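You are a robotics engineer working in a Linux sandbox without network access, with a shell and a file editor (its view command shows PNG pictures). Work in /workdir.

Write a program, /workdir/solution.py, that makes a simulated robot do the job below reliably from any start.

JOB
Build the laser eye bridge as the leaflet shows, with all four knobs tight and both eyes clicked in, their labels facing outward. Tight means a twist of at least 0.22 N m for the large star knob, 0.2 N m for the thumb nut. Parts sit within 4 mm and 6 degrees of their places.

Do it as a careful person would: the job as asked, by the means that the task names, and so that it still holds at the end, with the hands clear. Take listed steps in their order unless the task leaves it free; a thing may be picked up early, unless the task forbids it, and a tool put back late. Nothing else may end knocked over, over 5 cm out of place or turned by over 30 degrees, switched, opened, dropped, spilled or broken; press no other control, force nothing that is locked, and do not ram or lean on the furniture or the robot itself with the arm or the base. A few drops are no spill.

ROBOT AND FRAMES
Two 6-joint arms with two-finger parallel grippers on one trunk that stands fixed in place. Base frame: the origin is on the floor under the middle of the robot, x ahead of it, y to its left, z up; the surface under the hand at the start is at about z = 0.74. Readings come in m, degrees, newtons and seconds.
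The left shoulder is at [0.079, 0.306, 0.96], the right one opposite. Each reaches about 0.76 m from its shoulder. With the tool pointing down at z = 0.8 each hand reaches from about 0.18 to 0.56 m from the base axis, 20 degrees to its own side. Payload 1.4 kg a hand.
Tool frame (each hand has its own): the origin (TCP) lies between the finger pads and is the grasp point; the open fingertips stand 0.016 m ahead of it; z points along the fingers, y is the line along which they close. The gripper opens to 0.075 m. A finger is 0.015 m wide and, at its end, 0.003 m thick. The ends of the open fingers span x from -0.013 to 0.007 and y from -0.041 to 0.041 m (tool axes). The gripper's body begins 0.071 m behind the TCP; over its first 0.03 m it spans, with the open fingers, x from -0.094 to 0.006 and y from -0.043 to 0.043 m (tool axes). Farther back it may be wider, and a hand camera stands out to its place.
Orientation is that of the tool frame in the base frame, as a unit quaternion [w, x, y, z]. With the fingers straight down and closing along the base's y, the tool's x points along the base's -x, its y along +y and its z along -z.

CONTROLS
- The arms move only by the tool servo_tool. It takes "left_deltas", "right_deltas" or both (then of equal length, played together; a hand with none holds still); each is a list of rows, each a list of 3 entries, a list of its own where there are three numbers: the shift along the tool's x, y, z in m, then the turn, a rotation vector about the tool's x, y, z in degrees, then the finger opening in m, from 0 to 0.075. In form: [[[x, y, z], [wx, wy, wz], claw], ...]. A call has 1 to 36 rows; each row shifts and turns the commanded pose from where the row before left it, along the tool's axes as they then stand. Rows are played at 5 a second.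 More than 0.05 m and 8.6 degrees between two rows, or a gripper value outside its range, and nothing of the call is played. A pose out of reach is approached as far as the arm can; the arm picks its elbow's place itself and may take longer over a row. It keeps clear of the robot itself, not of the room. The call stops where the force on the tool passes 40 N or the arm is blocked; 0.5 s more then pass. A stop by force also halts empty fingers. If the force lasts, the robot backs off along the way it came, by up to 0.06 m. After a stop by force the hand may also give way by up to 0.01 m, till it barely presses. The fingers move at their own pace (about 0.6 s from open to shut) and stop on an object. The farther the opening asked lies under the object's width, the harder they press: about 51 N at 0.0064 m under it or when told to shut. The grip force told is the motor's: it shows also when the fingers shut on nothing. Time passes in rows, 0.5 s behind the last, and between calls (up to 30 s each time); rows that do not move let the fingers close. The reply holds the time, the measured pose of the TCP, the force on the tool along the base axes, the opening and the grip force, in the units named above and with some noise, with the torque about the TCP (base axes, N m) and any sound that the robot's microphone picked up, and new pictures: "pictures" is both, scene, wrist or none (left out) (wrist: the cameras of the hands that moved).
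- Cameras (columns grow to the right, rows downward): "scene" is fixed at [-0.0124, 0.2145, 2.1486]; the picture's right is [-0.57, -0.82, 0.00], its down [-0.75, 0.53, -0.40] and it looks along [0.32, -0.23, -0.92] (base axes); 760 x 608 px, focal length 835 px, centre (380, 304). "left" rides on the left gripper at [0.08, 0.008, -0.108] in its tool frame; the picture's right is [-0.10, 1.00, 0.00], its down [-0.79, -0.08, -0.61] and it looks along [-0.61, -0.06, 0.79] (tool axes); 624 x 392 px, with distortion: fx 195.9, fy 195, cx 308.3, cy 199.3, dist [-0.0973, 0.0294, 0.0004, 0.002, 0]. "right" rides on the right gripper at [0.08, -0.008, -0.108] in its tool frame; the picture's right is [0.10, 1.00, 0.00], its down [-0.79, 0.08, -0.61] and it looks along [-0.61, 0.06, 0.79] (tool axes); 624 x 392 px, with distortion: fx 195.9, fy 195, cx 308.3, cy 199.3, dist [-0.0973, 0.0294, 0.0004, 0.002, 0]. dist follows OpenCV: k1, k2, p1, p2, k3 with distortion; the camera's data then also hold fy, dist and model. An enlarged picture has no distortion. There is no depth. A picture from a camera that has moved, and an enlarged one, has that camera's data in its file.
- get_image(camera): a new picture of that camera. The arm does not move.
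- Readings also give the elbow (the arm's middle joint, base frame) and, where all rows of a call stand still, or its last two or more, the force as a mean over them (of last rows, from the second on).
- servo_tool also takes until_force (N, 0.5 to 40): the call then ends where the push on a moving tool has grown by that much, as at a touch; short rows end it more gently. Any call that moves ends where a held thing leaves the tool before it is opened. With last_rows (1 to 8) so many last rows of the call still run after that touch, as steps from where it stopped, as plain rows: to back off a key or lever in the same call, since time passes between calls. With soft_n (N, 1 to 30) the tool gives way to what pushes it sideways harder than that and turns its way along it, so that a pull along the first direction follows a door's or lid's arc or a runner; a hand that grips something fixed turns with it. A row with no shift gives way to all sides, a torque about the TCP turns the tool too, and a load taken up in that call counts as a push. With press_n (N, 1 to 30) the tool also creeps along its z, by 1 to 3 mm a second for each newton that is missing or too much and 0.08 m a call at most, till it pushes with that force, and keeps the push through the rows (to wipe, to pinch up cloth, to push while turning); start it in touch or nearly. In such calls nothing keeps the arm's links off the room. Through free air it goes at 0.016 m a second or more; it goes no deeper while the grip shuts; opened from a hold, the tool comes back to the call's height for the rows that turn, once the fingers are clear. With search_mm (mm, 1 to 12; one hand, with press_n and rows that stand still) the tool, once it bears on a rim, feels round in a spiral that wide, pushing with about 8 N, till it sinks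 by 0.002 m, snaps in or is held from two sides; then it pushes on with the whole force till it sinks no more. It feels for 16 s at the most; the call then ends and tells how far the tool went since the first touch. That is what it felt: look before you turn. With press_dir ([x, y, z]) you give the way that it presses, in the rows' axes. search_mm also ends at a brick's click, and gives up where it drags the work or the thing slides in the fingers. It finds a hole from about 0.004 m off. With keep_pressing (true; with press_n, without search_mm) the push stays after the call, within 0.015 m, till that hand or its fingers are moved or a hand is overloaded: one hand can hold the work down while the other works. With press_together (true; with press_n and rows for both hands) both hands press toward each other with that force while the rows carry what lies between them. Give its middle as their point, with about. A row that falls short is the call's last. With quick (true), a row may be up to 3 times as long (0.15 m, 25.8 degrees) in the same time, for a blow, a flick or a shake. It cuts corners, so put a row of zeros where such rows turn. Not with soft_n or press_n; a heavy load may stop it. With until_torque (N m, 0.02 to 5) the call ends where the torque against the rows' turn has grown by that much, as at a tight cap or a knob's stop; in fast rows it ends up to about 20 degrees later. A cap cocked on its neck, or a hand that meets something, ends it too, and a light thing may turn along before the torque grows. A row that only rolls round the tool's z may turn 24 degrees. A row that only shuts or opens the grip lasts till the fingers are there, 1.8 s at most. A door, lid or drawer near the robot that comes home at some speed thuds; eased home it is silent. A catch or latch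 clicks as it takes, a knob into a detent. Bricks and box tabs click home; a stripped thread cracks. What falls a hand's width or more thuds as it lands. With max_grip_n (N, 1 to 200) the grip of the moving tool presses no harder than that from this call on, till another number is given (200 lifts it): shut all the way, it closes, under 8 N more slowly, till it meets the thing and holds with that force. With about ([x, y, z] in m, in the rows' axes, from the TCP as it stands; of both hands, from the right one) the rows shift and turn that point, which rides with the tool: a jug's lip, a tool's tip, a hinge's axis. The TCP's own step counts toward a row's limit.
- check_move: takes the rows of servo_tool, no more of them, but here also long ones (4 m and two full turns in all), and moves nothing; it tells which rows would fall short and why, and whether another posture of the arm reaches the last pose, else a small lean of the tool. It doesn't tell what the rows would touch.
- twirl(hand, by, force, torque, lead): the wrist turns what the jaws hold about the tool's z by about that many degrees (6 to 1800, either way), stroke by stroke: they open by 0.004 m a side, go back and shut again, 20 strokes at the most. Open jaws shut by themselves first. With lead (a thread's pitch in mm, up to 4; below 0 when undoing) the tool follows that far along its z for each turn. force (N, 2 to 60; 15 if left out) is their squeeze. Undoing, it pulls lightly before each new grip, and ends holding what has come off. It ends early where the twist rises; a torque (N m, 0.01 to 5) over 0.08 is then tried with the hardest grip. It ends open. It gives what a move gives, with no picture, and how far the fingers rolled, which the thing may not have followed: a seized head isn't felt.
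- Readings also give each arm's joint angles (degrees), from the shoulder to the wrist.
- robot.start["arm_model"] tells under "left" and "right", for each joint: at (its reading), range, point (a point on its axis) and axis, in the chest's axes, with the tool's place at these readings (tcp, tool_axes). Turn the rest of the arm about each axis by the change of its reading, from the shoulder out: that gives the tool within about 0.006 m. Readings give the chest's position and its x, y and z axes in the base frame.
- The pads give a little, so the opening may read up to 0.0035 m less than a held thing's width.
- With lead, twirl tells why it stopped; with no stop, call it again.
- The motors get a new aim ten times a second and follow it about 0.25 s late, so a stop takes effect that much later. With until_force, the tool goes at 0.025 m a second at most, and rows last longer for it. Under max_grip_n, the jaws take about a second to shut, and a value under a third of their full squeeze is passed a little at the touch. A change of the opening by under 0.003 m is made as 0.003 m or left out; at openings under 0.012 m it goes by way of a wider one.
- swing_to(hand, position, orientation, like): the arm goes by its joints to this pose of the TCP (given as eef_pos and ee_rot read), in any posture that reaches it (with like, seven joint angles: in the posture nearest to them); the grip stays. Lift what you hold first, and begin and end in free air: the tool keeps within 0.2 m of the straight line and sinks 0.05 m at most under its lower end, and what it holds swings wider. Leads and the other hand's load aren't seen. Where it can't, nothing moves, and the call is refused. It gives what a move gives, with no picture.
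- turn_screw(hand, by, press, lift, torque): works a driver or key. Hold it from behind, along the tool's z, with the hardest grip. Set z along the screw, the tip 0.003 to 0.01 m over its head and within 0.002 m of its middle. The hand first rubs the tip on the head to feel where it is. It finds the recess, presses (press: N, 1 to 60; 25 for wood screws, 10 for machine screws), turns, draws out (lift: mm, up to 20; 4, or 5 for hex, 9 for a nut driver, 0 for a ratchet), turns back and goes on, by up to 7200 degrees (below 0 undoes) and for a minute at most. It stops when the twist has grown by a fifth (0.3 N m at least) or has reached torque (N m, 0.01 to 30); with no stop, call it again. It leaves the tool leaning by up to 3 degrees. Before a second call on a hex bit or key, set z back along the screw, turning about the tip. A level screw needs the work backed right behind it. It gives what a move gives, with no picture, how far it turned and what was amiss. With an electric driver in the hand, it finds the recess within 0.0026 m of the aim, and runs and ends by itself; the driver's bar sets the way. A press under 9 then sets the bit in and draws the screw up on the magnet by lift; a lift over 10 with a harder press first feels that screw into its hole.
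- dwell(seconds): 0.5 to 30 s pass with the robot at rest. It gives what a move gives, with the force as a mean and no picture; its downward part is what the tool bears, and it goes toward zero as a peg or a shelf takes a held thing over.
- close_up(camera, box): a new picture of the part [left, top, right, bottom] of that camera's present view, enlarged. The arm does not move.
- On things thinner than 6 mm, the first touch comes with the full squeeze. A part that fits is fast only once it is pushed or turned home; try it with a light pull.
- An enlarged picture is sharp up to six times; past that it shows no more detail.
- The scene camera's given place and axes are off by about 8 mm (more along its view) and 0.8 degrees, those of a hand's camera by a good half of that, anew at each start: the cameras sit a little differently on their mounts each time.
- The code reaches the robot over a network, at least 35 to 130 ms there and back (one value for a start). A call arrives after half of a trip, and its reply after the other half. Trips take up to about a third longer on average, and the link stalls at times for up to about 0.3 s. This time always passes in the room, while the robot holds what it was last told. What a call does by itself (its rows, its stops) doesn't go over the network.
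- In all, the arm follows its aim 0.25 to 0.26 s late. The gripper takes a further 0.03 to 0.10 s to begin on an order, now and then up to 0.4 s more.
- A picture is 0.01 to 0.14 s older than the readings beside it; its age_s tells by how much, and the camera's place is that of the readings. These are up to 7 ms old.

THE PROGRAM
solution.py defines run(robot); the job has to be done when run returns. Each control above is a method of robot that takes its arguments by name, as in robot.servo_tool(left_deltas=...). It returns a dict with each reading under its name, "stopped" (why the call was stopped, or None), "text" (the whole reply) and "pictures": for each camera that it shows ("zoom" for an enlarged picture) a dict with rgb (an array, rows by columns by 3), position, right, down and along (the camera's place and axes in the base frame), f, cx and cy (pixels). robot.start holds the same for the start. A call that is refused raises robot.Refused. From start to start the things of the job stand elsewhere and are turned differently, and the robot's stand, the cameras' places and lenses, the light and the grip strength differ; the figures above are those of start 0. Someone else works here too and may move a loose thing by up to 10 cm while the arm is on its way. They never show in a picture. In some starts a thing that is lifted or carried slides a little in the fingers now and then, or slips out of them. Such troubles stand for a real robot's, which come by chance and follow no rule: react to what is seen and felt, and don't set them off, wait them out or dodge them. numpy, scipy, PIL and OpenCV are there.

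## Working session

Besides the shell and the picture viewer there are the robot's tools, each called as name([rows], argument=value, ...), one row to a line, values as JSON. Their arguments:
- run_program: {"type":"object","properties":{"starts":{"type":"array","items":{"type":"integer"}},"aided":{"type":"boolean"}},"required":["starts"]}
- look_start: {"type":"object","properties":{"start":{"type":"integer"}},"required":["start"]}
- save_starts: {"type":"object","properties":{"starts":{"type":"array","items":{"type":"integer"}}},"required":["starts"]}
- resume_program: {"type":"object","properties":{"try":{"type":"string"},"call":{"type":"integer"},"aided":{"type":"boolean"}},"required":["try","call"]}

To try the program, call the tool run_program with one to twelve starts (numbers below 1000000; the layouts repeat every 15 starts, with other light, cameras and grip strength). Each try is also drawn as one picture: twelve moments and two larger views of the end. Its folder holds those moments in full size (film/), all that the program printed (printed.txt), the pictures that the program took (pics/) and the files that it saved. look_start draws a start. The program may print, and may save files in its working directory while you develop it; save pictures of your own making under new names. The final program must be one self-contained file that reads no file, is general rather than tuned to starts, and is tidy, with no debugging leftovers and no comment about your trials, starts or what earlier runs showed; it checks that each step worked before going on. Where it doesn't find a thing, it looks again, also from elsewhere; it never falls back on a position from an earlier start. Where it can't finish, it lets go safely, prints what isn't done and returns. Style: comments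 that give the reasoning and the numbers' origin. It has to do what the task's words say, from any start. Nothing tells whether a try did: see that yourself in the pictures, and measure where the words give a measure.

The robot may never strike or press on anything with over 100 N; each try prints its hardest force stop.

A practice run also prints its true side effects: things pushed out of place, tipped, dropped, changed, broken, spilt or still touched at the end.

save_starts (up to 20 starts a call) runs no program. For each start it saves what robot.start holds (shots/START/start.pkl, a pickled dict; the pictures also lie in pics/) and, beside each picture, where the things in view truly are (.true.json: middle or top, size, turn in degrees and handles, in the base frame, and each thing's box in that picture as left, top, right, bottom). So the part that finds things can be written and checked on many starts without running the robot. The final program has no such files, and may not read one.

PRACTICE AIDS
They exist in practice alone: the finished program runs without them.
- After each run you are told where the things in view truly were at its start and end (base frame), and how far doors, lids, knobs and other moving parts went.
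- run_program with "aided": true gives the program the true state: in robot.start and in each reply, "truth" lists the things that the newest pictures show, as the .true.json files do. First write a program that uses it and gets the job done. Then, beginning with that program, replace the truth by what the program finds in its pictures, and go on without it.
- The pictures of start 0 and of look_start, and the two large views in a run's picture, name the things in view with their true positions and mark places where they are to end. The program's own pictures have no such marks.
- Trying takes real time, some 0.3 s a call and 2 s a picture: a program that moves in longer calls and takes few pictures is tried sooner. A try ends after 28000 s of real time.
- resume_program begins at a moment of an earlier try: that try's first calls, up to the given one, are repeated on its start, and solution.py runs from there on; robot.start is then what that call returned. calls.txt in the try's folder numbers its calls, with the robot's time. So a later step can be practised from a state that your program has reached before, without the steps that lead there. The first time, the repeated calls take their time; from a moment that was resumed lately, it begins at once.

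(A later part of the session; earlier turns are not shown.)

```bash
cd /workdir; cat src/30_things.py src/40_arm.py
```

```text
# ----------------------------------------------------------------------------------------------
# The things, in millimetres, as measured on enlarged pictures. Each has its origin at the middle
# of its foot and stands as in the finished bridge: x along the bar, y away from the eyes, z up.
# ----------------------------------------------------------------------------------------------

SOCKET_X, STUD_X, FRAME_Y, POCKET_Y = 125., 45., -22.5, -22.5
PLATE_TOP, FRAME_TOP, SOCKET_FLOOR, SOCKET_TOP = 8., 12.8, 10., 35.9
POST_FOOT, POST_BODY, POST_TOP = 27.2, 111., 154.
SPACER_TOP, BAR_TOP, BAR_STUD_TOP = 18., 16., 28.5
TAB_BOTTOM, TAB_TOP, POCKET_TOP, POCKET_FLOOR = 54.5, 58., 22.1, 3.

# The middle of a finger's rounded end, in the tool frame. A grasp puts this point on the part.
PINCH = np.array([-1.5, 0., 7.]) * MM


def base_shape():
    shape = Shape().mark(rectangle(319, 93.95, PLATE_TOP - 0.7, 0, -7.65), tint=(1, -0.7, 1), weight=0.5)
    shape.solid(np.vstack([rectangle(319, 93.6, z, 0, -7.53) for z in (0, PLATE_TOP - 0.9)]))
    shape.mark(rectangle(119.7, 15.7, PLATE_TOP, 0, 18.05), tint=DARK)                   # the name plate
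    for x in (-SOCKET_X, SOCKET_X):
        shape.block(32, -16, 16, PLATE_TOP, SOCKET_TOP, x).mark(rectangle(15.15, 15.15, SOCKET_TOP, x), weight=0.5)
    outer = np.array([rectangle(149.8, 33.75, z, 0, FRAME_Y) for z in (PLATE_TOP, FRAME_TOP)])
    inner = np.array([rectangle(141.4, 25.3, PLATE_TOP, 0, FRAME_Y), rectangle(142.6, 27.2, FRAME_TOP, 0, FRAME_Y)])
    shape.loft(outer, crease=0, tint=DARK, solid=False)
    walls = unit(np.cross(UP, np.roll(inner[0], -1, 0) - inner[0]))
    shape.edges(inner[0], np.roll(inner[0], -1, 0), walls, -UP, 0, DARK)
    shape.edges(inner[1], np.roll(inner[1], -1, 0), walls, UP, 0, DARK, 0.4)
    for i in range(4):
        shape.solid(np.vstack([outer[:, [i - 1, i]], inner[:, [i - 1, i]]]).reshape(-1, 3))
    return shape


def leaflet_shape():
    """An A3 board that leans back by 34 degrees."""
    back, high = 297 * np.sin(34 * DEG), 297 * np.cos(34 * DEG)
    face = np.array([[-210, 0, 0], [210, 0, 0], [210, back, high], [-210, back, high]])
    foot = rectangle(420, back, 0, 0, back / 2)
    return Shape().mark(face, unit([0, -high, back]), tint=(1, 1, 1)).solid(np.vstack([face, foot]))


def post_shape():
    shape = Shape().loft([circle(18.9, POST_FOOT), circle(18.9, POST_BODY - 0.5), circle(17.9, POST_BODY)], crease=0.3)
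    shape.loft([circle(7.4, POST_BODY), circle(7.4, POST_TOP - 1.5), circle(6, POST_TOP)], 0.3, [0], weight=0.7)
    return shape.loft([rectangle(side, side, z) for side, z in ((8.3, 0), (12, 1.9), (12, POST_FOOT))], skip=[2])


def bar_shape():
    shape = Shape().block(290, -8.9, 8.9, 0, BAR_TOP, crease=0.4)
    for side in (-1, 1):
        shape.mark(circle(9.5, BAR_TOP, side * SOCKET_X), tint=DARK, weight=0.6)
        shape.loft([circle(7.9, z, side * STUD_X) for z in (BAR_TOP, BAR_STUD_TOP)], skip=[0], weight=0.6)
    return shape


def knob_shape(diameter, lobes, tint):
    """A head with six lobes and rounded edges on a bright collar."""
    steps = ((2.3, 14), (0.7, 14.35), (0, 15.15), (0, 24.35), (0.7, 25.15), (2.3, 25.5))
    shape = Shape().loft([circle(diameter - less, z, lobes=lobes, n=72) for less, z in steps], 0, tint=tint)
    return shape.loft([circle(18.9, 0), circle(18.9, 14)], 0, [1], weight=0.5)


def hanger_shape():
    shape = Shape().block(29.7, -13.35, 13.35, TAB_BOTTOM, TAB_TOP).mark(circle(9.9, TAB_TOP))
    shape.block(29.7, 9.7, 13.35, 43.2, TAB_BOTTOM, skip=[1])
    shape.block(29.7, -13.35, -9.6, POCKET_TOP, TAB_BOTTOM, skip=[0, 1])
    return shape.block(47.2, -35.6, -9.4, 0, POCKET_TOP).mark(rectangle(43.2, 20.2, POCKET_TOP, 0, POCKET_Y))


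def eye_shape():
    rings = [rectangle(39.9 - less, 16.9 - less, z) for less, z in ((2.8, 0), (0, 1.4), (0, 48.6), (2.8, 50))]
    return Shape().loft(rings, 0.3, tint=DARK)


def finger_shape(side):
    """Rows: z, back edge, inner and outer face (from the pad's plane), in the tool frame."""
    rows = ((-51.4, -92, .55, 24), (-37.4, -58, .55, 18.2), (-23.4, -39, .55, 12.3), (-11.4, -28, .55, 7.5),
            (0.6, -20.7, .55, 5.5), (11.6, -11.2, .55, 3.5), (14.6, -5.5, .1, 2))
    rings = [rectangle(5.4 - x, outer - inner, z, (5.4 + x) / 2, side * (inner + outer) / 2)
             for z, x, inner, outer in rows]
    shape = Shape().loft(rings, 0, [0], False, tint=DARK)
    for i in (0, 2, 4):
        shape.solid(np.vstack(rings[i:i + 3]))
    return shape.solid(np.vstack([rectangle(108, 27, z, -48, side * 13.5) for z in (-80, -51)]))


FINGERS = {side: finger_shape(side) for side in (-1, 1)}
PALM = Shape().solid(np.vstack([rectangle(100, 90, z, -42) for z in (-105, -60)]))


def hand_shape(width):
    shape = Shape().add(PALM, np.eye(4))
    for side, finger in FINGERS.items():
        shape.add(finger, shift(y=side * width / 2))
    return shape


def hand_balls(side):
    """Balls that fill the hand: x, y, z and radius, and how far each moves with the opening.

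    Those away from the fingertips are a few millimetres too large, as errors of tilt count more there.
    """
    balls = []
    for z, radius, xs in ((14, 1.5, (4.5, -0.5, -5.5)), (10, 2, (4, -3, -10)), (4, 2.6, (3.5, -6, -15.5)),
                          (-3, 3.2, (3, -9, -20)), (-11, 4.2, (2, -11, -24)), (-20, 6, (1, -15, -31)),
                          (-30, 8.5, (-1, -21, -41)), (-42, 11.5, (-3, -26, -47, -66)),
                          (-56, 14, (-5, -32, -59, -86)), (-71, 15, (-5, -33, -61, -89))):
        balls += [(x, sign * radius, z, radius, sign / 2) for x in xs for sign in (-1, 1)]
    balls += [(x, y, -80, 17, 0) for x in (-7, -34, -61, -88) for y in (-29, 0, 29)]          # palm
    balls += [(-44, 0, z, 35, 0) for z in (-105, -135, -165, -195)] + [(-86, 0, -97, 21, 0)]  # body
    balls += [(x, side * 5, -121, 9, 0) for x in (0, 17, 34, 51, 68)]                         # camera's stalk
    balls += [(86 + x, side * 8 + y, -117 + z, 6, 0)                                          # its cube
              for x, z in ((13, 2), (-2, 13), (-13, -2), (2, -13)) for y in (-9, 9)] + [(86, side * 8, -117, 14, 0)]
    balls = np.array(balls, float)
    return balls[:, :3] * MM, balls[:, 3] * MM, balls[:, 4]


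class Obstacles:
    """Boxes, each with a pose, half sizes, a radius for its upright edges and a skin all round."""

    def __init__(self, rows=()):
        self.rows = list(rows)
        self.back = inverse(np.array([row[0] for row in self.rows]).reshape(-1, 4, 4)).astype(np.float32)
        self.sizes = np.array([row[1:] for row in self.rows], np.float32).reshape(-1, 5)

    def distances(self, points, pick=slice(None)):
        back, sizes = self.back[pick], self.sizes[pick]
        flat = points.reshape(-1, 3).astype(np.float32)
        x, y, z = (np.abs(flat @ back[:, i, :3].T + back[:, i, 3]) - sizes[:, i] for i in range(3))
        side = np.hypot(np.maximum(x + sizes[:, 3], 0), np.maximum(y + sizes[:, 3], 0)) - sizes[:, 3]
        return (np.hypot(np.maximum(side, 0), np.maximum(z, 0)) - sizes[:, 4]).reshape(points.shape[:-1] + (-1,))

    def gap(self, centres, radii):
        """Least free space round each set of balls, counted up to 3 cm."""
        middle = centres.reshape(-1, 3).mean(0)
        near = self.distances(middle) < (length(centres - middle) + radii).max() + 0.03
        if not near.any():
            return np.full(centres.shape[:-2], 0.03)
        return np.minimum((self.distances(centres, near).min(-1) - radii).min(-1), 0.03)


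class Kind:
    """What is known about a sort of thing.

    boxes:  (x, y, z0, z1, size in x, size in y, round) that hold it, for keeping clear
    copies: the turns that leave it the same
    grips:  (pinch point, closing direction, width, cost); the hand may come from any side round
            that direction. Costs count against a plain, firm grasp.
    weight: in newtons, from how far the arm sags under it
    """

    def __init__(self, name, colour, shape, boxes, copies=(np.eye(4),), grips=(), weight=0.3):
        self.name, self.colour, self.shape, self.copies = name, colour, shape, np.array(copies)
        self.weight = weight
        self.boxes = [(shift(x * MM, y * MM, (z0 + z1) / 2 * MM), a / 2 * MM, b / 2 * MM, (z1 - z0) / 2 * MM,
                       is_round * a / 2 * MM) for x, y, z0, z1, a, b, is_round in boxes]
        self.corners = np.vstack(shape.hulls)
        volumes = [a * b * c for _, a, b, c, _ in self.boxes]
        self.middle = np.average([box[0][:3, 3] for box in self.boxes], 0, volumes)
        self.radius = length(self.corners - self.middle).max()
        self.balls = self.fill()
        self.rests = [self.resting(np.eye(4), (0, 0))]
        if grips:
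            self.grasps, self.widths, self.costs = self.all_grasps(grips)
            self.rests = self.all_rests()
            self.steady_rests = [T for T in self.rests if self.tipping_angle(T) > 12 * DEG]

    def obstacles(self, T, skin=0.):
        return [(T @ pose, a, b, c, radius, skin) for pose, a, b, c, radius in self.boxes]

    def fill(self):
        """Points on the thing's hull pieces, 12 mm apart at most."""
        points = []
        for pose, a, b, c, radius in self.boxes:
            steps = [np.linspace(-h, h, 2 + int(h / 0.006)) for h in (a, b, c)]
            grid = np.array(list(itertools.product(*steps)))
            if radius:
                grid[:, :2] = unit(grid[:, :2]) * np.minimum(length(grid[:, :2]), radius)[:, None]
            points.append(place(pose, grid))
        return np.vstack(points)

    def all_grasps(self, grips):
        """Tool poses in the thing's frame, every 5 degrees round each grip, where the hand has room."""
        centres, radii, opens = hand_balls(0)
        body, found = Obstacles(self.obstacles(np.eye(4))), []
        for point, axis, width, cost in grips:
            axis = unit(axis)
            x = unit(np.cross(axis, UP if abs(axis[2]) < 0.9 else [0, 1, 0]))
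            start = frame(np.c_[x, axis, np.cross(x, axis)], np.array(point) * MM)
            poses = start @ turn(1, np.arange(0, 360, 5) * DEG) @ frame(p=-PINCH)
            balls = centres + np.outer(opens * (width + 3) * MM, [0, 1, 0])
            free = body.gap(balls @ np.swapaxes(poses[:, :3, :3], 1, 2) + poses[:, None, :3, 3], radii) > 0
            found += [(pose, width * MM, cost) for pose in poses[free]]
        return (np.array(column) for column in zip(*found))

    def all_rests(self):
        """Poses in which it can lie on the table, with its middle over the origin."""
        hull, ups = ConvexHull(self.corners), []
        for corners, plane in zip(hull.points[hull.simplices], hull.equations):
            sides = np.cross(np.roll(corners, -1, 0) - corners, self.middle - corners) @ plane[:3]
            new = all((self.copies[:, :3, :3] @ up @ -plane[:3]).max() < 0.97 for up in ups)
            if new and (sides.min() > -1e-9 or sides.max() < 1e-9):
                ups.append(-plane[:3])
        return [self.resting(frame(Rotation.align_vectors([UP], [up])[0].as_matrix()), (0, 0))
                for up in sorted(ups, key=lambda up: -up[2])]

    def tipping_angle(self, T):
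        corners, middle = place(T, self.corners), place(T, self.middle)
        foot = ConvexHull(corners[corners[:, 2] < TABLE + 0.2 * MM, :2], qhull_options="QJ")
        return np.arctan2(-(foot.equations @ np.r_[middle[:2], 1]).max(), middle[2] - TABLE)

    def resting(self, T, xy):
        """On the table, turned as T and with its middle over xy."""
        R = T[:3, :3]
        return frame(R, np.r_[np.asarray(xy)[:2] - (R @ self.middle)[:2], TABLE - (self.corners @ R[2]).min()])

    def headings(self, T, step):
        """Turns about the upright, in steps, that make T look different."""
        alike = (self.copies[:, :3, :3] @ T[2, :3] @ T[2, :3] > 0.999).sum()
        return np.arange(0, 2 * np.pi / alike - 1e-6, step)


def turns(count):
    return turn(2, np.arange(count) * 2 * np.pi / count)


def level_axis(degrees):
    return np.array([np.cos(degrees * DEG), np.sin(degrees * DEG), 0.])


def both_ways(grips):
    return [(point, sign * np.array(axis), width, cost) for point, axis, width, cost in grips for sign in (1, -1)]


def knob_kind(name, colour, diameter, lobes, flats, tint):
    return Kind(name, colour, knob_shape(diameter, lobes, tint),
                [(0, 0, 0, 14, 19, 19, True), (0, 0, 14, 26.5, flats + 1, flats + 1, True)], turns(6),
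                [((0, 0, 21), Y, flats, 0), ((0, 0, 15), Y, flats, 1), ((0, 0, 20), X, diameter, 1.5),
                 ((0, 4, 20), X, diameter, 1.7), ((0, -4, 20), X, diameter, 1.7)])


X, Y = level_axis(0), level_axis(90)
BASE = Kind("base", "grey", base_shape(),
            [(0, -7.5, 0, PLATE_TOP, 320, 94, False), (0, FRAME_Y, 0, FRAME_TOP, 150, 34, False)]
            + [(x, 0, 0, SOCKET_TOP, 32, 32, False) for x in (-SOCKET_X, SOCKET_X)]
            + [(x, y, 0, 13, 10, 10, True) for x in (-149, 149) for y in (-44, 29)])
# As an obstacle the leaning board is a stair of boxes.
LEAFLET = Kind("leaflet", "grey", leaflet_shape(),
               [(0, 85 + z / 3, z, z + 15, 424, 170 - z / 1.5, False) for z in range(0, 120, 15)]
               + [(0, 125, 120, 250, 424, 90, False)])
RACK_HOLES = [shift(x * MM, 0, 6 * MM) for x in (-30, 30)]
RACK = Kind("rack", "grey", Shape().block(120.5, -30.2, 30.2, 0, 31.3), [(0, 0, 0, 32, 121, 61, False)], turns(2))
# A pinch point 13 mm over the table keeps the fingertips 2 mm off it at any tilt. The strip is
# taken higher, to clear its frame. Grips off a round part's axis are for when it has fallen over.
STRIP = Kind("reflector strip", "orange", Shape().block(140, -12.05, 12.05, 0, 15, crease=0.5, tint=(1, -0.3, -0.7)),
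             [(0, 0, 0, 15, 140, 24, False)], turns(2),
             [((x, 0, z), Y, 24, abs(x) / 60 + extra) for x in (-55, -35, -18, 0, 18, 35, 55)
              for z, extra in ((16, 0), (13, 0.2), (2, 0.2))]
             + both_ways([((x, y, 7.5), UP, 15, 0.3) for x in (-50, 0, 50) for y in (-4, 4)]))
POST = Kind("post", "grey", post_shape(),
            [(0, 0, 0, POST_FOOT, 12, 12, False), (0, 0, POST_FOOT, POST_BODY, 19, 19, True),
             (0, 0, POST_BODY, POST_TOP, 8, 8, True)], turns(4),
            [(88 * UP + off * level_axis(a + 90), level_axis(a), 19, abs(off) / 4)
             for a in range(0, 90, 10) for off in (0, -4, 4)], 2.2)
SPACER = Kind("spacer", "blue",
              Shape().loft([circle(23, 0), circle(23, SPACER_TOP)], 0.5, tint=(-0.6, -0.4, 1))
              .mark(circle(9, SPACER_TOP), tint=DARK).mark(circle(9, 0)[::-1], -UP, tint=DARK),
              [(0, 0, 0, SPACER_TOP, 23, 23, True)],
              [*turns(36), *turns(36) @ about([0, 0, SPACER_TOP / 2 * MM], turn(0, np.pi))],
              [((0, 0, 13), Y, 23, 0), ((-3, 0, 11), Y, 23, 0.7), ((3, 0, 11), Y, 23, 0.7)])
# The bar often lies across the arm's reach, where only its round studs can be gripped.
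BAR = Kind("cross bar", "grey", bar_shape(),
< truncated lines 272-295 >
...075
# From pushing on the table and from the lag of the readings behind the command.
STIFFNESS = np.array([80., 80., 80., 10., 10., 10.])                    # N m a radian
FRICTION = np.array([0.22, 0.7, 0.45, 0.35, 0.4, 0.3]) * DEG            # how far a command leads a moving joint
SCATTER = np.array([0.08, 0.12, 0.2, 0.15, 0.12, 0.12]) * DEG           # how far off a nudged joint stops
TEAMS = np.array(list(itertools.product((0, 1), repeat=6)))[1:]         # all choices of joints
# The unknowns of a calibration: name, usual values, and how much they may differ from these.
ERRORS = (("zero", np.zeros(6), np.array([1, 1, 1, 3, 3, 2]) * DEG),
          ("root", np.zeros(6), spread([10, 10, 5], [0.7, 0.8, 0.001])),
          ("mount", np.zeros(6), spread(6, 0.4)),
          ("play", np.array([0.15, 0.04, 0.01, 0.01, 0.04, 0.04]) * DEG, np.array([3, 2, 1, 1, 2, 2]) * DEG / 100),
          ("droop", np.array([0, 0.15, 0, 0.2, 0.25, 0]) * DEG, np.array([0.001, 2, 2, 2, 1.5, 0.001]) * DEG / 10))


class Calibration:
    """Where an arm and its camera truly are, given its readings."""

    def __init__(self, shoulder, camera, x):
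        self.x = x
        self.zero, root, mount, self.play, self.droop = (usual + part * size for (_, usual, size), part
                                                         in zip(ERRORS, x.reshape(-1, 6)))
        self.root = frame(p=shoulder) @ pose_of(root)
        self.mount = camera @ pose_of(mount)

    def angles(self, links):
        return links + self.zero + self.droop * gravity_load(links + self.zero)

    def tool(self, links):
        return self.root @ chain(self.angles(links))[3]

    def links(self, T):
        angles = joints_for(inverse(self.root) @ T)
        return angles - self.zero - self.droop * gravity_load(angles)


class Arm:
    """`links` are the joint readings less the gears' play; all paths are given in these."""

    def __init__(self, robot, name):
        self.robot, self.name, self.side = robot, name, 1 if name == "left" else -1
        model = robot.start["arm_model"][name]
        self.shoulder = np.array([*model["point"][0][:2], robot.start["chest position"][2] + model["point"][1][2]])
        self.q = self.from_degrees(model["at"])
        self.camera = inverse(self.read_pose(self.q)) @ given_pose(robot.start["pictures"][name])
        self.calibrate(np.zeros(6 * len(ERRORS)))
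        self.centres, self.radii, self.opens = hand_balls(self.side)
        self.slack = np.zeros(6)            # where each gear stands in its play, -1 to 1
        self.sag = np.zeros(6)              # the lead that each joint needs beyond friction and known load
        self.sent, self.aim = self.q.copy(), self.q.copy()       # the command, and the links it is to give
        self.band = FRICTION + self.true.play
        self.width = robot.start[name + "_width"]
        self.opening = min(self.width, OPEN)
        self.reply, self.lens = robot.start, View(robot.start["pictures"][name], name, np.eye(4))
        self.held, self.in_hand = None, None
        self.home = self.true.links(shift(0.24, 0.53 * self.side, 0.99) @ pointing(45 * DEG * self.side, 10 * DEG))

    def calibrate(self, x):
        self.true = Calibration(self.shoulder, self.camera, x)

    def from_degrees(self, readings):
        """The seven readings (one of them a dummy) as the angles of `chain`; the left arm is mirrored."""
        signs = np.array([-self.side, 1, 1, 1, -self.side, -self.side])
        return (np.array(readings, float)[[0, 1, 3, 4, 5, 6]] - [0, 0, 0, 0, 90, 0]) * signs * DEG

    def read_pose(self, q):
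        return frame(p=self.shoulder) @ chain(q)[3]

    @property
    def links(self):
        return self.q - self.true.play * self.slack

    @property
    def tool(self):
        return self.true.tool(self.links)

    @property
    def camera_pose(self):
        return self.tool @ self.true.mount

    @property
    def load(self):
        """Points on the held thing, in the tool frame."""
        return place(self.in_hand, self.held.kind.balls) if self.held else None

    def sees(self, tools, points, width):
        """For each tool pose: which points its camera shows, well inside the picture and past the fingers."""
        local = (points - tools[:, None, :3, 3]) @ tools[:, :3, :3]
        x, y, z = np.moveaxis(place(inverse(self.true.mount), local), -1, 0)
        hidden = hand_shape(width).hides(local.reshape(-1, 3), self.true.mount[:3, 3]).reshape(x.shape)
        return (np.abs(x) < 1.3 * z) & (np.abs(y) < 0.9 * z) & ~hidden

    def balls(self, links, width, load=None):
        """Centres and radii of balls that fill hand and forearm, and the points of a load in the tool frame."""
        elbow, end, wrist, tool = chain(self.true.angles(links))
        width = np.broadcast_to(width, links.shape[:-1])
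        hand = self.centres + self.opens[:, None] * width[..., None, None] * Y
        if load is not None:
            hand = np.concatenate([hand, np.broadcast_to(load, hand.shape[:-2] + load.shape)], -2)
        hand = hand @ np.swapaxes(tool[..., :3, :3], -1, -2) + tool[..., None, :3, 3]
        motor = wrist[..., :3, 3] - 0.065 * wrist[..., :3, 0]
        arm = np.stack([motor] + [end + (elbow - end) * t for t in np.linspace(0, 1, 6)], -2)
        radii = np.r_[np.full(7, 0.042), self.radii, np.zeros(0 if load is None else len(load))]
        return place(self.true.root, np.concatenate([arm, hand], -2)), radii

    def all_balls(self):
        """The whole arm as it stands."""
        centres, radii = self.balls(self.links, self.width)
        upper = np.linspace(centres[6], self.shoulder - 0.06 * UP, 8)
        return np.vstack([centres, upper]), np.r_[radii, np.full(8, 0.06)]

    # -- readings ------------------------------------------------------------------------------

    def refine(self, q, pose, T, sigma):
        """Joint readings are rounded to 0.1 degrees; a pose read with them is finer."""
        J = jacobian(pose, q) / sigma[:, None]
        return q + np.linalg.solve(J.T @ J + np.eye(6) / (0.04 * DEG) ** 2, J.T @ (difference(T, pose(q)) / sigma))

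    def take(self, reply, passed=()):
        """Takes in the readings of a reply. `passed` are the readings expected on the way there."""
        self.reply, before = reply, self.q
        w, *xyz = reply[self.name + "_ee_rot"]
        T = frame(Rotation.from_quat([*xyz, w]).as_matrix(), reply[self.name + "_eef_pos"])
        self.q = self.refine(self.from_degrees(reply[self.name + "_joint angles"]), self.read_pose, T, spread(0.1, 0.05))
        self.width = reply[self.name + "_width"]
        moved = np.where(np.abs(self.q - before) > 0.04 * DEG, self.q - before, 0)
        self.slack = np.clip(self.slack + moved / np.maximum(self.true.play, 1e-4), -1, 1)
        for q in passed:
            self.slack = np.where(np.abs(self.q - q) > 0.6 * DEG, np.sign(self.q - q), self.slack)

    def view(self, picture):
        self.q = self.refine(self.q, lambda q: self.read_pose(q) @ self.camera, given_pose(picture), spread(0.1, 0.01))
        view = View(picture, self.name, self.camera_pose)
        view.paint(view.mask, hand_shape(self.width), self.tool, 0.5 * MM)
        return view

    # -- motion --------------------------------------------------------------------------------

    def swing(self, q):
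        """A move by the joints. Afterwards the commanded pose, which no reading tells, is known."""
        T = self.read_pose(q)
        x, y, z, w = Rotation.from_matrix(T[:3, :3]).as_quat()
        before = self.q
        self.take(self.robot.swing_to(hand=self.name, position=T[:3, 3].tolist(), orientation=[w, x, y, z]), [before])
        self.sent = q.copy()
        self.take_stock()

    def take_stock(self):
        """In free air, a lead of the command that friction cannot explain has to be sag."""
        self.aim = self.links
        lead = self.sent - self.aim - self.bearing(self.aim)
        self.sag = np.clip(self.sag, lead - 1.5 * self.band, lead + 1.5 * self.band)

    def lead_for(self, links, force, point):
        """How far the command has to lead the links for a point of the tool to exert a force."""
        return jacobian(lambda q: chain(q + self.true.zero)[3] @ frame(p=point), links)[:3].T @ force / STIFFNESS

    def bearing(self, links):
        """The lead that bears the weight of what the hand holds."""
        if not self.held:
            return np.zeros(6)
        return self.lead_for(links, self.held.kind.weight * UP, place(self.in_hand, self.held.kind.middle))

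    def rows_to(self, start, end, opening, quick):
        """Rows that lead the command from one set of joint angles to another."""
        limit = 3 if quick else 1
        for count in itertools.count(1):
            poses = chain(np.linspace(start, end, count + 1))[3]
            steps = vector_of(inverse(poses[:-1]) @ poses[1:])
            if length(steps[:, :3]).max() < 0.049 * limit and length(steps[:, 3:]).max() < 8.5 * DEG * limit:
                return [[step[:3].tolist(), (step[3:] / DEG).tolist(), float(opening)] for step in steps]

    def follow(self, path, opening=None, free=True, rest=1, push=0., **options):
        """Drives the links along a path, a row for each entry, and tells why it was stopped, if it was.

        The command of a moving joint is at the front edge of its dead band, that of a resting joint
        in the middle, where the robot's own rounding of the pose does not stir it. `push` is a further
        lead. A path that is not `free` may touch things, so its lag tells nothing about the joints.
        """
        path = np.reshape(path, (-1, 6))
        openings = np.broadcast_to(self.opening if opening is None else opening, len(path))
        before, passed = self.links, np.vstack([self.aim, path[:-1]])
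        ways = np.sign(path - passed) * (np.abs(path - passed) > 0.003 * DEG)
        rows = []
        for links, way, more, self.opening in zip(path, ways, np.broadcast_to(push, path.shape), openings):
            command = links + self.band * way + self.bearing(links) + self.sag + more
            rows += self.rows_to(self.sent, command, self.opening, options.get("quick"))
            self.sent, self.aim = command, links
        rows += [[[0, 0, 0], [0, 0, 0], float(self.opening)]] * rest
        for first in range(0, len(rows), 36):
            reply = self.robot.servo_tool(**{self.name + "_deltas": rows[first:first + 36]}, **options)
            if reply["stopped"]:
                self.take(reply)
                self.sent, self.aim = self.q.copy(), self.links         # as the robot has put it
                return reply["stopped"]
        self.take(reply, passed + self.true.play * self.slack)
        if free:
            if np.abs(self.aim - self.links).max() > 8 * DEG:
                self.swing(self.q)
                return "it fell short of its aim"
            self.learn(ways[-1], self.links - before)

    def learn(self, way, moved):
        """Corrects the leads: where a joint has moved, the command is at the edge of its dead band."""
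        lag = self.aim - self.links
        stirred = (way == 0) * np.sign(moved) * (np.abs(moved) > 0.1 * DEG)
        surprise = lag * np.abs(way) + (lag * np.abs(stirred) - self.band * stirred)
        self.sag = self.sag + surprise * np.where(np.abs(moved) > 0.04 * DEG, 0.3, 0.8)
        self.band = np.clip(self.band + 0.08 * surprise * (way + stirred), 0.4 * FRICTION, 2 * FRICTION)
        self.take_stock()

    def paced(self, corners, pace=1.):
        """A path through joint-space corners, 35 mm or 7 degrees a row, that eases in and out."""
        fine = np.vstack([np.linspace(a, b, 8, endpoint=False) for a, b in zip(corners, corners[1:])] + [corners[-1]])
        poses = chain(fine)[3]
        steps = vector_of(inverse(poses[:-1]) @ poses[1:])
        effort = np.max([length(steps[:, :3]) / 0.035, length(steps[:, 3:]) / (7 * DEG),
                         np.abs(np.diff(fine, axis=0)).max(1) / (7 * DEG)], 0) / pace
        clock = np.r_[0, np.cumsum(effort + 1e-9)]
        count = int(np.ceil(clock[-1] + 1.5))
        speeds = np.minimum(np.minimum(0.5 * np.arange(1, count + 1), 0.12 * 3. ** np.minimum(np.arange(count), 3)[::-1]), 1)
        marks = np.cumsum(speeds) / speeds.sum() * clock[-1]
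        return np.stack([np.interp(marks, clock, joint) for joint in fine.T], 1)

    def straight(self, T, pace=0.3):
        """The path on which the tool goes straight to T."""
        start = self.true.tool(self.aim)
        way = difference(T, start)
        share = np.linspace(0, 1, 2 + int(length(way[:3]) / 0.006 + length(way[3:]) / (3 * DEG)))[:, None]
        poses = frame(p=share * way[:3]) @ about(start[:3, 3], pose_of(share * np.r_[0, 0, 0, way[3:]])) @ start
        links = self.true.links(poses[1:])
        if room(links).min() < -3.5 * DEG:
            raise Mishap("a pose is out of reach")
        return self.paced(np.vstack([self.aim, links]), pace)

    def line(self, T, pace=0.3, **options):
        stopped = self.follow(self.straight(T, pace), **options)
        if stopped:
            raise Mishap("the %s hand was stopped: %s" % (self.name, stopped))

    def settle(self, goal, tolerance, point=np.eye(4), rounds=10):
        """Nudges `point`, a frame on the tool, till it is within `tolerance` of goal.

        Every joint that moves may stop a little off, so as few as will do are used.
        """
        for _ in range(rounds):
            error = difference(goal, self.tool @ point) / tolerance
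            if np.abs(error).max() < 1:
                return True
            J = jacobian(lambda links: self.true.tool(links) @ point, self.links) / tolerance[:, None]
            parts = J * TEAMS[:, None]
            across = np.swapaxes(parts, 1, 2)
            steps = np.linalg.solve(across @ parts + np.eye(6) / (3 * DEG) ** 2, across @ error[:, None])[..., 0]
            expected = (error - steps @ J.T) ** 2 + TEAMS @ (J * SCATTER).T ** 2
            self.nudge(steps[(expected ** 2).sum(1).argmin()])
        return np.abs(difference(goal, self.tool @ point) / tolerance).max() < 1

    def nudge(self, step, shares=(1,), **options):
        self.aim = self.links
        stopped = self.follow(self.aim + np.outer(shares, step), **options)
        if stopped:
            raise Mishap("the %s hand was stopped: %s" % (self.name, stopped))

    def dip(self, point):
        """The turn of the shoulder that lowers a frame on the tool, for each metre."""
        return np.array([0, -1 / jacobian(lambda links: self.true.tool(links) @ point, self.links)[2, 1], 0, 0, 0, 0])

    def relax(self):
        """Takes the command back to where the links are, so that the hand pushes on nothing."""
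        self.nudge(np.zeros(6), [0], free=False)

    def grip(self, opening, **options):
        self.opening = opening
        self.take(self.robot.servo_tool(**{self.name + "_deltas": [[[0, 0, 0], [0, 0, 0], float(opening)]] * 2}, **options))
```

```bash
cd /workdir; sed -n 268,290p src/30_things.py; cat src/60_plan.py src/70_hand.py
```

```text
              [*turns(36), *turns(36) @ about([0, 0, SPACER_TOP / 2 * MM], turn(0, np.pi))],
              [((0, 0, 13), Y, 23, 0), ((-3, 0, 11), Y, 23, 0.7), ((3, 0, 11), Y, 23, 0.7)])
# The bar often lies across the arm's reach, where only its round studs can be gripped.
BAR = Kind("cross bar", "grey", bar_shape(),
           [(0, 0, 0, BAR_TOP, 290, 18, False)] + [(x, 0, BAR_TOP, BAR_STUD_TOP, 8, 8, True) for x in (-STUD_X, STUD_X)],
           turns(2),
           [((x, 0, 13), Y, 18, abs(x) / 25) for x in (-15, 0, 15)]
           + both_ways([((0, y, 8), UP, 16, 0.3) for y in (-4, 4)])
           + [((STUD_X, 0, BAR_TOP + 12), level_axis(a), 8, 1 + abs(np.sin(a * DEG))) for a in range(0, 360, 10)], 2.2)
STAR_KNOB = knob_kind("star knob", "grey", 37.4, 2.7, 34, DARK)
THUMB_NUT = knob_kind("thumb nut", "red", 26.7, 2., 24.2, (1, -1, -0.5))
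HANGER = Kind("hanger", "grey", hanger_shape(),
              [(0, POCKET_Y, 0, POCKET_TOP, 47.2, 26.2, False), (0, -11.5, POCKET_TOP, TAB_TOP, 30, 4, False),
               (0, 0, TAB_BOTTOM, TAB_TOP, 30, 27, False), (0, 11.5, 43, TAB_TOP, 30, 4, False)],
              grips=both_ways([((0, -12, 59), X, 30, 0), ((0, -6, 53), X, 30, 0.2), ((0, 0, 54), Y, 27, 0.2)]
                              + [((0, y, z), X, 47.2, 0.4) for y, z in ((POCKET_Y, 14), (-17, 11), (-28, 11))]
                              + [((x, POCKET_Y, 12), Y, 26.2, 0.6) for x in (-22, 22)]))
EYE = Kind("laser eye", "grey", eye_shape(), [(0, 0, 0, 50, 40, 17, False)],
           grips=both_ways([((0, y, z), X, 40, 0) for y in (-4.5, 4.5) for z in (7, 25, 43)]
                           + [((x, y, 25), UP, 50, 0.2) for y in (-4.5, 4.5) for x in (-13, 0, 13)]
                           + [((x, 0, z), Y, 17, 0.1) for x, z in ((0, 8), (0, 42), (-12, 25), (12, 25))]))


# ----------------------------------------------------------------------------------------------
# Planning: which hand takes a thing how, and where it is set down on the way
# ----------------------------------------------------------------------------------------------

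LIFT = 0.035                    # a hand comes down on a thing, and leaves with it, straight over this height
LEAD_IN = np.array([0., -8., 10.]) * MM         # where a part arrives, from its first touch with its seat
REGRASP = 4.                    # the cost of setting a thing down and taking it anew
# Ways to close on a thing: skew about the upright and lean of the jaws (degrees), room between them
# (mm), cost. Jaws that are askew turn the thing or hold it by their edges, which is good enough to fetch it.
CLOSINGS = [(0, 0, 18, 0.), (0, 0, 9, 0.6)] + [
    (sign * skew, sign * lean, spare, cost) for sign in (-1, 1) for skew, lean, spare, cost
    in ((10, 0, 20, 1.5), (20, 0, 30, 3.), (35, 0, 45, 5.), (50, 0, 60, 8.), (0, 10, 14, 3.), (0, 20, 16, 6.))]
RELEASE = 12 * MM               # room between the jaws on letting go

Choice = namedtuple("Choice", "cost arm tool opening")


class Seat:
    """Where a part belongs, in millimetres from the base's origin.

    depth:    its way down from the first touch
    supports: the kinds by whose outlines the seat is measured; the part goes in or on the first
    marks:    the points of the part that touch first
    """

    def __init__(self, kind, where, depth, supports, marks=((0, 0, 0),)):
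        self.kind, self.local, self.depth, self.supports = kind, frame(p=np.array(where) * MM), depth * MM, supports
        self.marks = np.array(marks) * MM
        self.screwed = kind in (STAR_KNOB, THUMB_NUT)
        # How well the part is lined up. The gaps are 1.5 mm a side at the least, counting the chamfers.
        twist = 0.3 if len(marks) > 1 else 20 if len(kind.copies) > 4 else 1.5
        self.tolerance = spread([0.6, 0.6, 1.5], [1.3, 1.3, twist])
        self.thing, self.failures = None, 0

    def poses(self, base):
        """The part's poses there that count as the same; a knob may start at any angle."""
        return base @ self.local @ (turns(36) if self.screwed else self.kind.copies)

    def motions(self, base):
        """How the part moves about there, in the world's axes."""
        motions = [shift(z=self.depth), frame(p=base[:3, :3] @ LEAD_IN + self.depth * UP), np.eye(4)]
        if self.screwed:
            motions += [about((base @ self.local)[:3, 3], turn(2, angle * DEG)) for angle in (-35, -70)]
        return np.array(motions)


def leaflet_steps():
    """The seats in the leaflet's order."""
    post, spacer = SOCKET_FLOOR + POST_TOP, SOCKET_FLOOR + POST_BODY
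    bar = spacer + SPACER_TOP
    top, hanger = bar + BAR_TOP, bar + BAR_TOP - TAB_BOTTOM
    sides = (1, -1)             # first the side away from the rack, so that no post stands in the other's way
    return [Seat(STRIP, (0, FRAME_Y, PLATE_TOP), FRAME_TOP - PLATE_TOP, [BASE], [(-55, 0, 0), (55, 0, 0)]),
            *(Seat(POST, (s * SOCKET_X, 0, SOCKET_FLOOR), SOCKET_TOP - SOCKET_FLOOR, [BASE]) for s in sides),
            *(Seat(SPACER, (s * SOCKET_X, 0, spacer), post - spacer, [POST]) for s in sides),
            Seat(BAR, (0, 0, bar), post - bar, [POST, SPACER], [(s * SOCKET_X, 0, 0) for s in sides]),
            *(Seat(STAR_KNOB, (s * SOCKET_X, 0, top), post - top, [POST, SPACER, BAR]) for s in sides),
            *(Seat(HANGER, (s * STUD_X, 0, hanger), BAR_STUD_TOP - BAR_TOP, [BAR], [(0, 0, TAB_BOTTOM)])
              for s in sides),
            *(Seat(THUMB_NUT, (s * STUD_X, 0, hanger + TAB_TOP), bar + BAR_STUD_TOP - hanger - TAB_TOP, [BAR, HANGER])
              for s in sides),
            *(Seat(EYE, (s * STUD_X, POCKET_Y, hanger + POCKET_FLOOR), POCKET_TOP - POCKET_FLOOR, [HANGER])
              for s in sides)]


def strain(arm, tools, openings, motions, obstacles=None, fine=False):
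    """How awkward each tool pose is, with the given motions round it; infinite where it cannot be done."""
    shape, tools = tools.shape[:-2], tools.reshape(-1, 4, 4)
    cost = np.full(len(tools), np.inf)
    live = np.flatnonzero(tools[:, 2, 2] < -np.cos(68 * DEG))
    links = arm.true.links(motions[:, None] @ tools[live])
    spare = room(links).min(0)
    live, links, spare = live[spare > 0], links[:, spare > 0], spare[spare > 0]
    openings = np.broadcast_to(openings, shape).ravel()[live]
    heights = tools[live, 2, :3] @ arm.centres.T + np.outer(tools[live, 2, 1] * openings, arm.opens) - arm.radii
    clear = heights.min(1) + tools[live, 2, 3] > TABLE + 0.5 * MM
    live, links, spare, openings = live[clear], links[:, clear], spare[clear], openings[clear]
    # Best is an arm that is far from its limits, hardly leans its tool, and keeps its wrist straight.
    cost[live] = (1.5 * np.exp(-spare / (7 * DEG)) + 2 * (1 + tools[live, 2, 2])
                  + (links[0] / (90 * DEG)) ** 2 @ [0.3, 0.5, 0, 0, 0.6, 0.4])
    # The straighter the elbow, the more a millimetre's rounding of the command stirs the joints.
    bend = links[0, :, 2] - ELBOW_STRAIGHT
    cost[live] += (np.maximum(70 * DEG - bend, 0) / (12 * DEG if fine else 25 * DEG)) ** 2
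    if obstacles is not None and len(live):
        gap = obstacles.gap(*arm.balls(links, openings)).min(0)
        cost[live] += np.where(gap > 0.5 * MM, 2.5 * np.exp(-np.abs(gap) / (3 * MM)), np.inf)
    return cost.reshape(shape)


class Plan:
    """The cheapest way to bring a thing to its seat.

    Each resting place gets the cost of the rest of the way from there. Places on the table are
    checked against their neighbours only once a way leads over them.
    """

    def __init__(self, bench, thing, seat, without=(), extra=()):
        self.bench, self.thing, self.kind = bench, thing, thing.kind
        # The first obstacle is the table, which fingertips may come closer to than to anything else.
        self.obstacles = obstacles = Obstacles(bench.obstacles([thing, *without]).rows[1:] + list(extra))
        base = bench.all_of(BASE)[0].T
        self.places, self.motions = [seat.poses(base)], [seat.motions(base)]      # the seat is place 0
        self.costs = np.array([[self.row(arm, 0, obstacles)] for arm in bench.arms])
        self.checked, self.togo, self.onward = {(0, 0), (1, 0)}, np.zeros(1), np.zeros((1, 2), int)
        self.fees = [0.]

    def row(self, arm, index, obstacles=None):
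        tools = self.places[index][:, None] @ self.kind.grasps
        return strain(arm, tools, self.kind.widths + RELEASE, self.motions[index], obstacles, index == 0).min(0)

    def add_places(self):
        """Free patches of the table between robot and base, and all ways to lie steadily on them."""
        kind, obstacles = self.kind, self.obstacles
        spots = np.array(list(itertools.product(np.arange(0.25, 0.48, 0.02), np.arange(-0.46, 0.47, 0.02), [TABLE])))
        free = np.minimum(obstacles.distances(spots + 0.01 * UP).min(1), kind.radius + 0.07) - 0.05 * np.abs(spots[:, 1])
        for _ in range(7):
            spot = spots[free.argmax()]
            free[length(spots - spot) < 0.09] = -1
            for rest in kind.steady_rests:
                for heading in kind.headings(rest, 20 * DEG):
                    T = kind.resting(turn(2, heading) @ rest, spot)
                    if obstacles.gap(place(T, kind.balls), 0) > 0.018:
                        self.places.append(T @ kind.copies)
                        self.motions.append(shift(z=np.array([0, LIFT])))
                        self.fees.append(REGRASP + (rest is not kind.rests[0]))
        more = [[self.row(arm, index) for index in range(1, len(self.places))] for arm in self.bench.arms]
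        self.costs = np.concatenate([self.costs, np.reshape(more, (2, -1, len(kind.grasps)))], 1)
        self.settle_costs()

    def settle_costs(self):
        """`togo`: the cost from each place to the seat; `onward`: by which arm and to which place."""
        count = len(self.places)
        self.togo = np.r_[0, np.full(count - 1, np.inf)]
        for _ in range(3):
            ahead = self.costs + self.togo[:, None]
            ways = (self.costs + (ahead.min(1) + self.kind.costs)[:, None]).swapaxes(0, 1).reshape(count, -1)
            sides, grasps = np.divmod(ways.argmin(1), len(self.kind.grasps))
            self.togo = np.r_[0, ways.min(1)[1:]] + self.fees
            self.onward = np.c_[sides, ahead.argmin(1)[sides, grasps]]

    def confirmed(self, side, index):
        """Checks the way on from setting the thing down at a place. False if that has changed the costs."""
        stops = [(side, index)]
        while index and len(stops) < 9:
            side, after = self.onward[index]
            stops, index = stops + [(side, index), (side, after)], after
        new = set(stops) - self.checked
        for side, index in new:
            self.costs[side, index] = self.row(self.bench.arms[side], index, self.obstacles)
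        self.checked |= new
        if new:
            self.settle_costs()
        return not new

    def takings(self):
        """For each arm, closing and grasp: the cost of taking the thing where it lies, and the best tool pose."""
        kind, thing = self.kind, self.thing
        tools = thing.T @ kind.copies[:, None] @ kind.grasps
        pinches, body = (tools @ frame(p=PINCH))[..., :3, 3], Obstacles(kind.obstacles(thing.T))
        motions, every = shift(z=np.array([0, LIFT / 2, LIFT])), np.arange(len(kind.grasps))
        costs, poses = [], []
        for arm, (skew, lean, spare, extra) in itertools.product(self.bench.arms, CLOSINGS):
            openings = np.minimum(kind.widths + spare * MM, OPEN)
            twist = Rotation.from_rotvec((skew * UP + lean * np.cross(UP, tools[..., :3, 1])).reshape(-1, 3) * DEG)
            skewed = (shift(z=openings / 2 * np.sin(abs(lean) * DEG))
                      @ about(pinches, frame(twist.as_matrix()).reshape(tools.shape)) @ tools)
            cost = strain(arm, skewed, openings, motions, self.obstacles)
            live = np.isfinite(cost)
            if (skew or lean) and live.any():
                balls = arm.balls(arm.true.links(skewed[live]), np.broadcast_to(openings, live.shape)[live])
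                cost[live] += np.where(body.gap(*balls) > 2.5 * MM, 0, np.inf)
            costs.append(cost.min(0) + extra + kind.costs)
            poses.append(skewed[cost.argmin(0), every])
        return np.reshape(costs, (2, len(CLOSINGS), -1)), np.reshape(poses, (2, len(CLOSINGS), -1, 4, 4))

    def pick(self, to_table=False):
        """The best way to take the thing now. With `to_table` it is not to go to its seat yet."""
        costs, tools = self.takings()
        rough = np.array([to_table or max(abs(skew), abs(lean)) > 10 for skew, lean, _, _ in CLOSINGS])
        while True:
            ahead = (self.costs + self.togo[:, None])[:, None].repeat(2, 1)
            ahead[:, 1, 0] = np.inf
            total = costs + ahead.min(2)[:, rough.astype(int)]
            best = side, closing, grasp = np.unravel_index(total.argmin(), total.shape)
            if len(self.places) == 1 and total[best] > REGRASP + 3 and np.isfinite(costs).any():
                self.add_places()
                if len(self.places) > 1:
                    continue
            if np.isinf(total[best]) or self.confirmed(side, ahead[side, int(rough[closing]), :, grasp].argmin()):
                opening = min(self.kind.widths[grasp] + CLOSINGS[closing][2] * MM, OPEN)
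                return Choice(total[best], self.bench.arms[side], tools[best], opening)

    def put(self, arm, to_table=False):
        """The best place for the thing as it now sits in the hand: its index and the thing's pose there."""
        grasp, side = inverse(arm.in_hand), self.bench.arms.index(arm)

        def costs_at(index, obstacles=None):
            return strain(arm, self.places[index] @ grasp, arm.width + RELEASE, self.motions[index], obstacles, index == 0)

        options = [costs_at(0, self.obstacles) + (np.inf if to_table else 0)]
        if len(self.places) == 1 and options[0].min() > REGRASP + 3:
            self.add_places()
        options += [costs_at(index) for index in range(1, len(self.places))]
        exact = {0}
        while True:
            total = np.array([option.min() for option in options]) + self.togo
            index = total.argmin()
            if np.isinf(total[index]):
                raise Mishap("there is no place for the %s" % self.kind.name)
            if index not in exact:
                options[index] = costs_at(index, self.obstacles)
                exact.add(index)
            elif self.confirmed(side, index):
                return index, self.places[index][options[index].argmin()]
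# ----------------------------------------------------------------------------------------------
# Taking, carrying and setting down
# ----------------------------------------------------------------------------------------------

class Handling:
    def __init__(self, bench):
        self.bench = bench

    def sight(self, arm, thing, radius=0.012):
        """Measures a resting thing anew, in the arm's own reckoning. False if it is not near where it was."""
        kind, sigma = thing.kind, spread([5, 5, 2.5], [1, 1, 6])
        view = self.bench.look(arm, place(thing.T, kind.corners), radius)
        others = self.bench.around(thing.middle, 0.15, [thing])
        found = steady_fit(kind.shape, thing.T, [view], sigma, others=others)
        if found.quality < SURE:
            poses = about(thing.middle, turn(2, np.arange(-3, 4) * min(10 * DEG, 4 * MM / kind.radius))) @ thing.T
            found = max(found, locate(kind.shape, poses, [view], radius, sigma, others), key=lambda f: f.quality)
        if found.quality > FOUND:
            thing.T = found.T
        return found.quality > FOUND

    def see_held(self, arm, views=None):
        """Measures how the thing sits in the hand. It can slide along the pads and swivel between them."""
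        kind, pinch = arm.held.kind, arm.tool @ frame(p=PINCH)
        T = arm.tool @ arm.in_hand
        views = views or [self.bench.look(arm, place(T, kind.corners), 0.012)]
        others = self.bench.around(pinch[:3, 3], 0.15, [arm.held])
        found = steady_fit(kind.shape, T, views, spread([3, 1, 3], [2, 4, 2]), others=others, axes=pinch)
        if found.quality < 0.72:
            views = [self.bench.look(arm, place(T, kind.corners), 0.05)] + views
            swivels = pinch @ turn(1, np.arange(-48, 49, 6) * DEG) @ inverse(pinch)
            poses = (shift(z=-np.arange(0, kind.radius, 0.012))[:, None] @ swivels @ T).reshape(-1, 4, 4)
            fits = [steady_fit(kind.shape, guess, views, spread([8, 3, 8], 8), others=others, axes=pinch)
                    for guess in [T, arm.held.T] + seek(kind.shape, poses, views[0], 0.012, others, level=False)[:5]]
            fits = [each for each in fits if Obstacles(kind.obstacles(each.T)).distances(pinch[:3, 3]).min() < 0.012]
            found = max([found] + fits, key=lambda each: each.quality + 0.05 * (each is found))
        if found.quality < FOUND:
            raise Mishap("the %s cannot be made out in the hand" % kind.name)
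        arm.in_hand = inverse(arm.tool) @ found.T

    def pick(self, thing, choice):
        """Takes a thing. False if, seen from close by, it lies otherwise than the choice assumed."""
        arm, kind, assumed = choice.arm, thing.kind, thing.T
        grasp = inverse(assumed) @ choice.tool
        self.bench.go(arm, self.above(arm, choice.tool, choice.opening), choice.opening)
        for height in (0.012, 0):
            if not self.sight(arm, thing):
                self.bench.things.remove(thing)
                return False
            if length(place(thing.T, kind.corners) - place(assumed, kind.corners)).max() > 0.012:
                return False
            arm.line(shift(z=height) @ thing.T @ grasp)
        arm.settle(thing.T @ grasp, spread([1.8, 1.8, 1.3], 2), rounds=3)
        self.sight(arm, thing)
        arm.grip(0)
        if arm.width < 3 * MM:
            arm.grip(choice.opening)
            self.rise(arm)
            raise Mishap("the fingers shut on nothing")
        arm.held, arm.in_hand = thing, self.squeezed(thing, inverse(arm.tool) @ thing.T)
        self.rise(arm)
        self.see_held(arm)
        if place(arm.tool @ arm.in_hand, kind.middle)[2] < thing.middle[2] + 4 * MM:
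            self.let_go(arm)
            self.rise(arm)
            raise Mishap("the %s has slid through the fingers" % kind.name)
        return True

    @staticmethod
    def squeezed(thing, in_hand):
        """Where the jaws will have pushed a thing: onto the nearest of its grips."""
        grasps = (thing.kind.copies[:, None] @ thing.kind.grasps).reshape(-1, 4, 4)
        pinches = in_hand @ grasps @ frame(p=PINCH)
        best = pinches[np.argmin(length(pinches[:, :3, 3] - PINCH) + 0.02 * length(pinches[:, :3, 1] - Y))]
        align = frame(Rotation.align_vectors([Y], [best[:3, 1]])[0].as_matrix())
        return shift(y=-best[1, 3]) @ about(best[:3, 3], align) @ in_hand

    def let_go(self, arm):
        """Opens without a jolt, and at first only a little, so that the thing settles between the pads."""
        arm.relax()
        width = arm.width
        arm.grip(min(width + 3.5 * MM, OPEN))
        arm.held = None
        arm.relax()
        arm.grip(min(width + RELEASE, OPEN))

    def above(self, arm, tool, width):
        """The lowest posture straight over `tool` in which hand and load are clear of everything."""
        links = arm.true.links(shift(z=np.arange(0.01, 0.13, 0.005)) @ tool)
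        links = links[:max(1, np.argmax(np.r_[room(links), -1] < -2 * DEG))]
        gaps = self.bench.obstacles().gap(*arm.balls(links, width, arm.load))
        return links[np.argmax(np.minimum(gaps, 0.8 * BERTH) + 1e-6 * (np.arange(len(links)) >= 4))]

    def rise(self, arm):
        arm.aim = arm.links
        arm.line(arm.true.tool(self.above(arm, arm.tool, arm.width)))

    def put_down(self, arm, T):
        thing = arm.held
        self.bench.go(arm, arm.true.links(shift(z=LIFT) @ T @ inverse(arm.in_hand)))
        self.see_held(arm)
        tool = T @ inverse(arm.in_hand)
        arm.line(shift(z=5 * MM) @ tool)
        arm.settle(shift(z=5 * MM) @ tool, spread([5, 5, 1.5], [1.5, 1.5, 5]), rounds=2)
        # The table's height is known to 2 or 3 mm; the soft arm takes up the excess with a few newtons.
        arm.line(shift(z=-2.5 * MM) @ tool, 0.15, free=False)
        thing.T = thing.kind.resting(T, place(arm.tool @ arm.in_hand, thing.kind.middle))
        self.let_go(arm)
        self.rise(arm)
        if not self.sight(arm, thing):
            self.bench.things.remove(thing)
```

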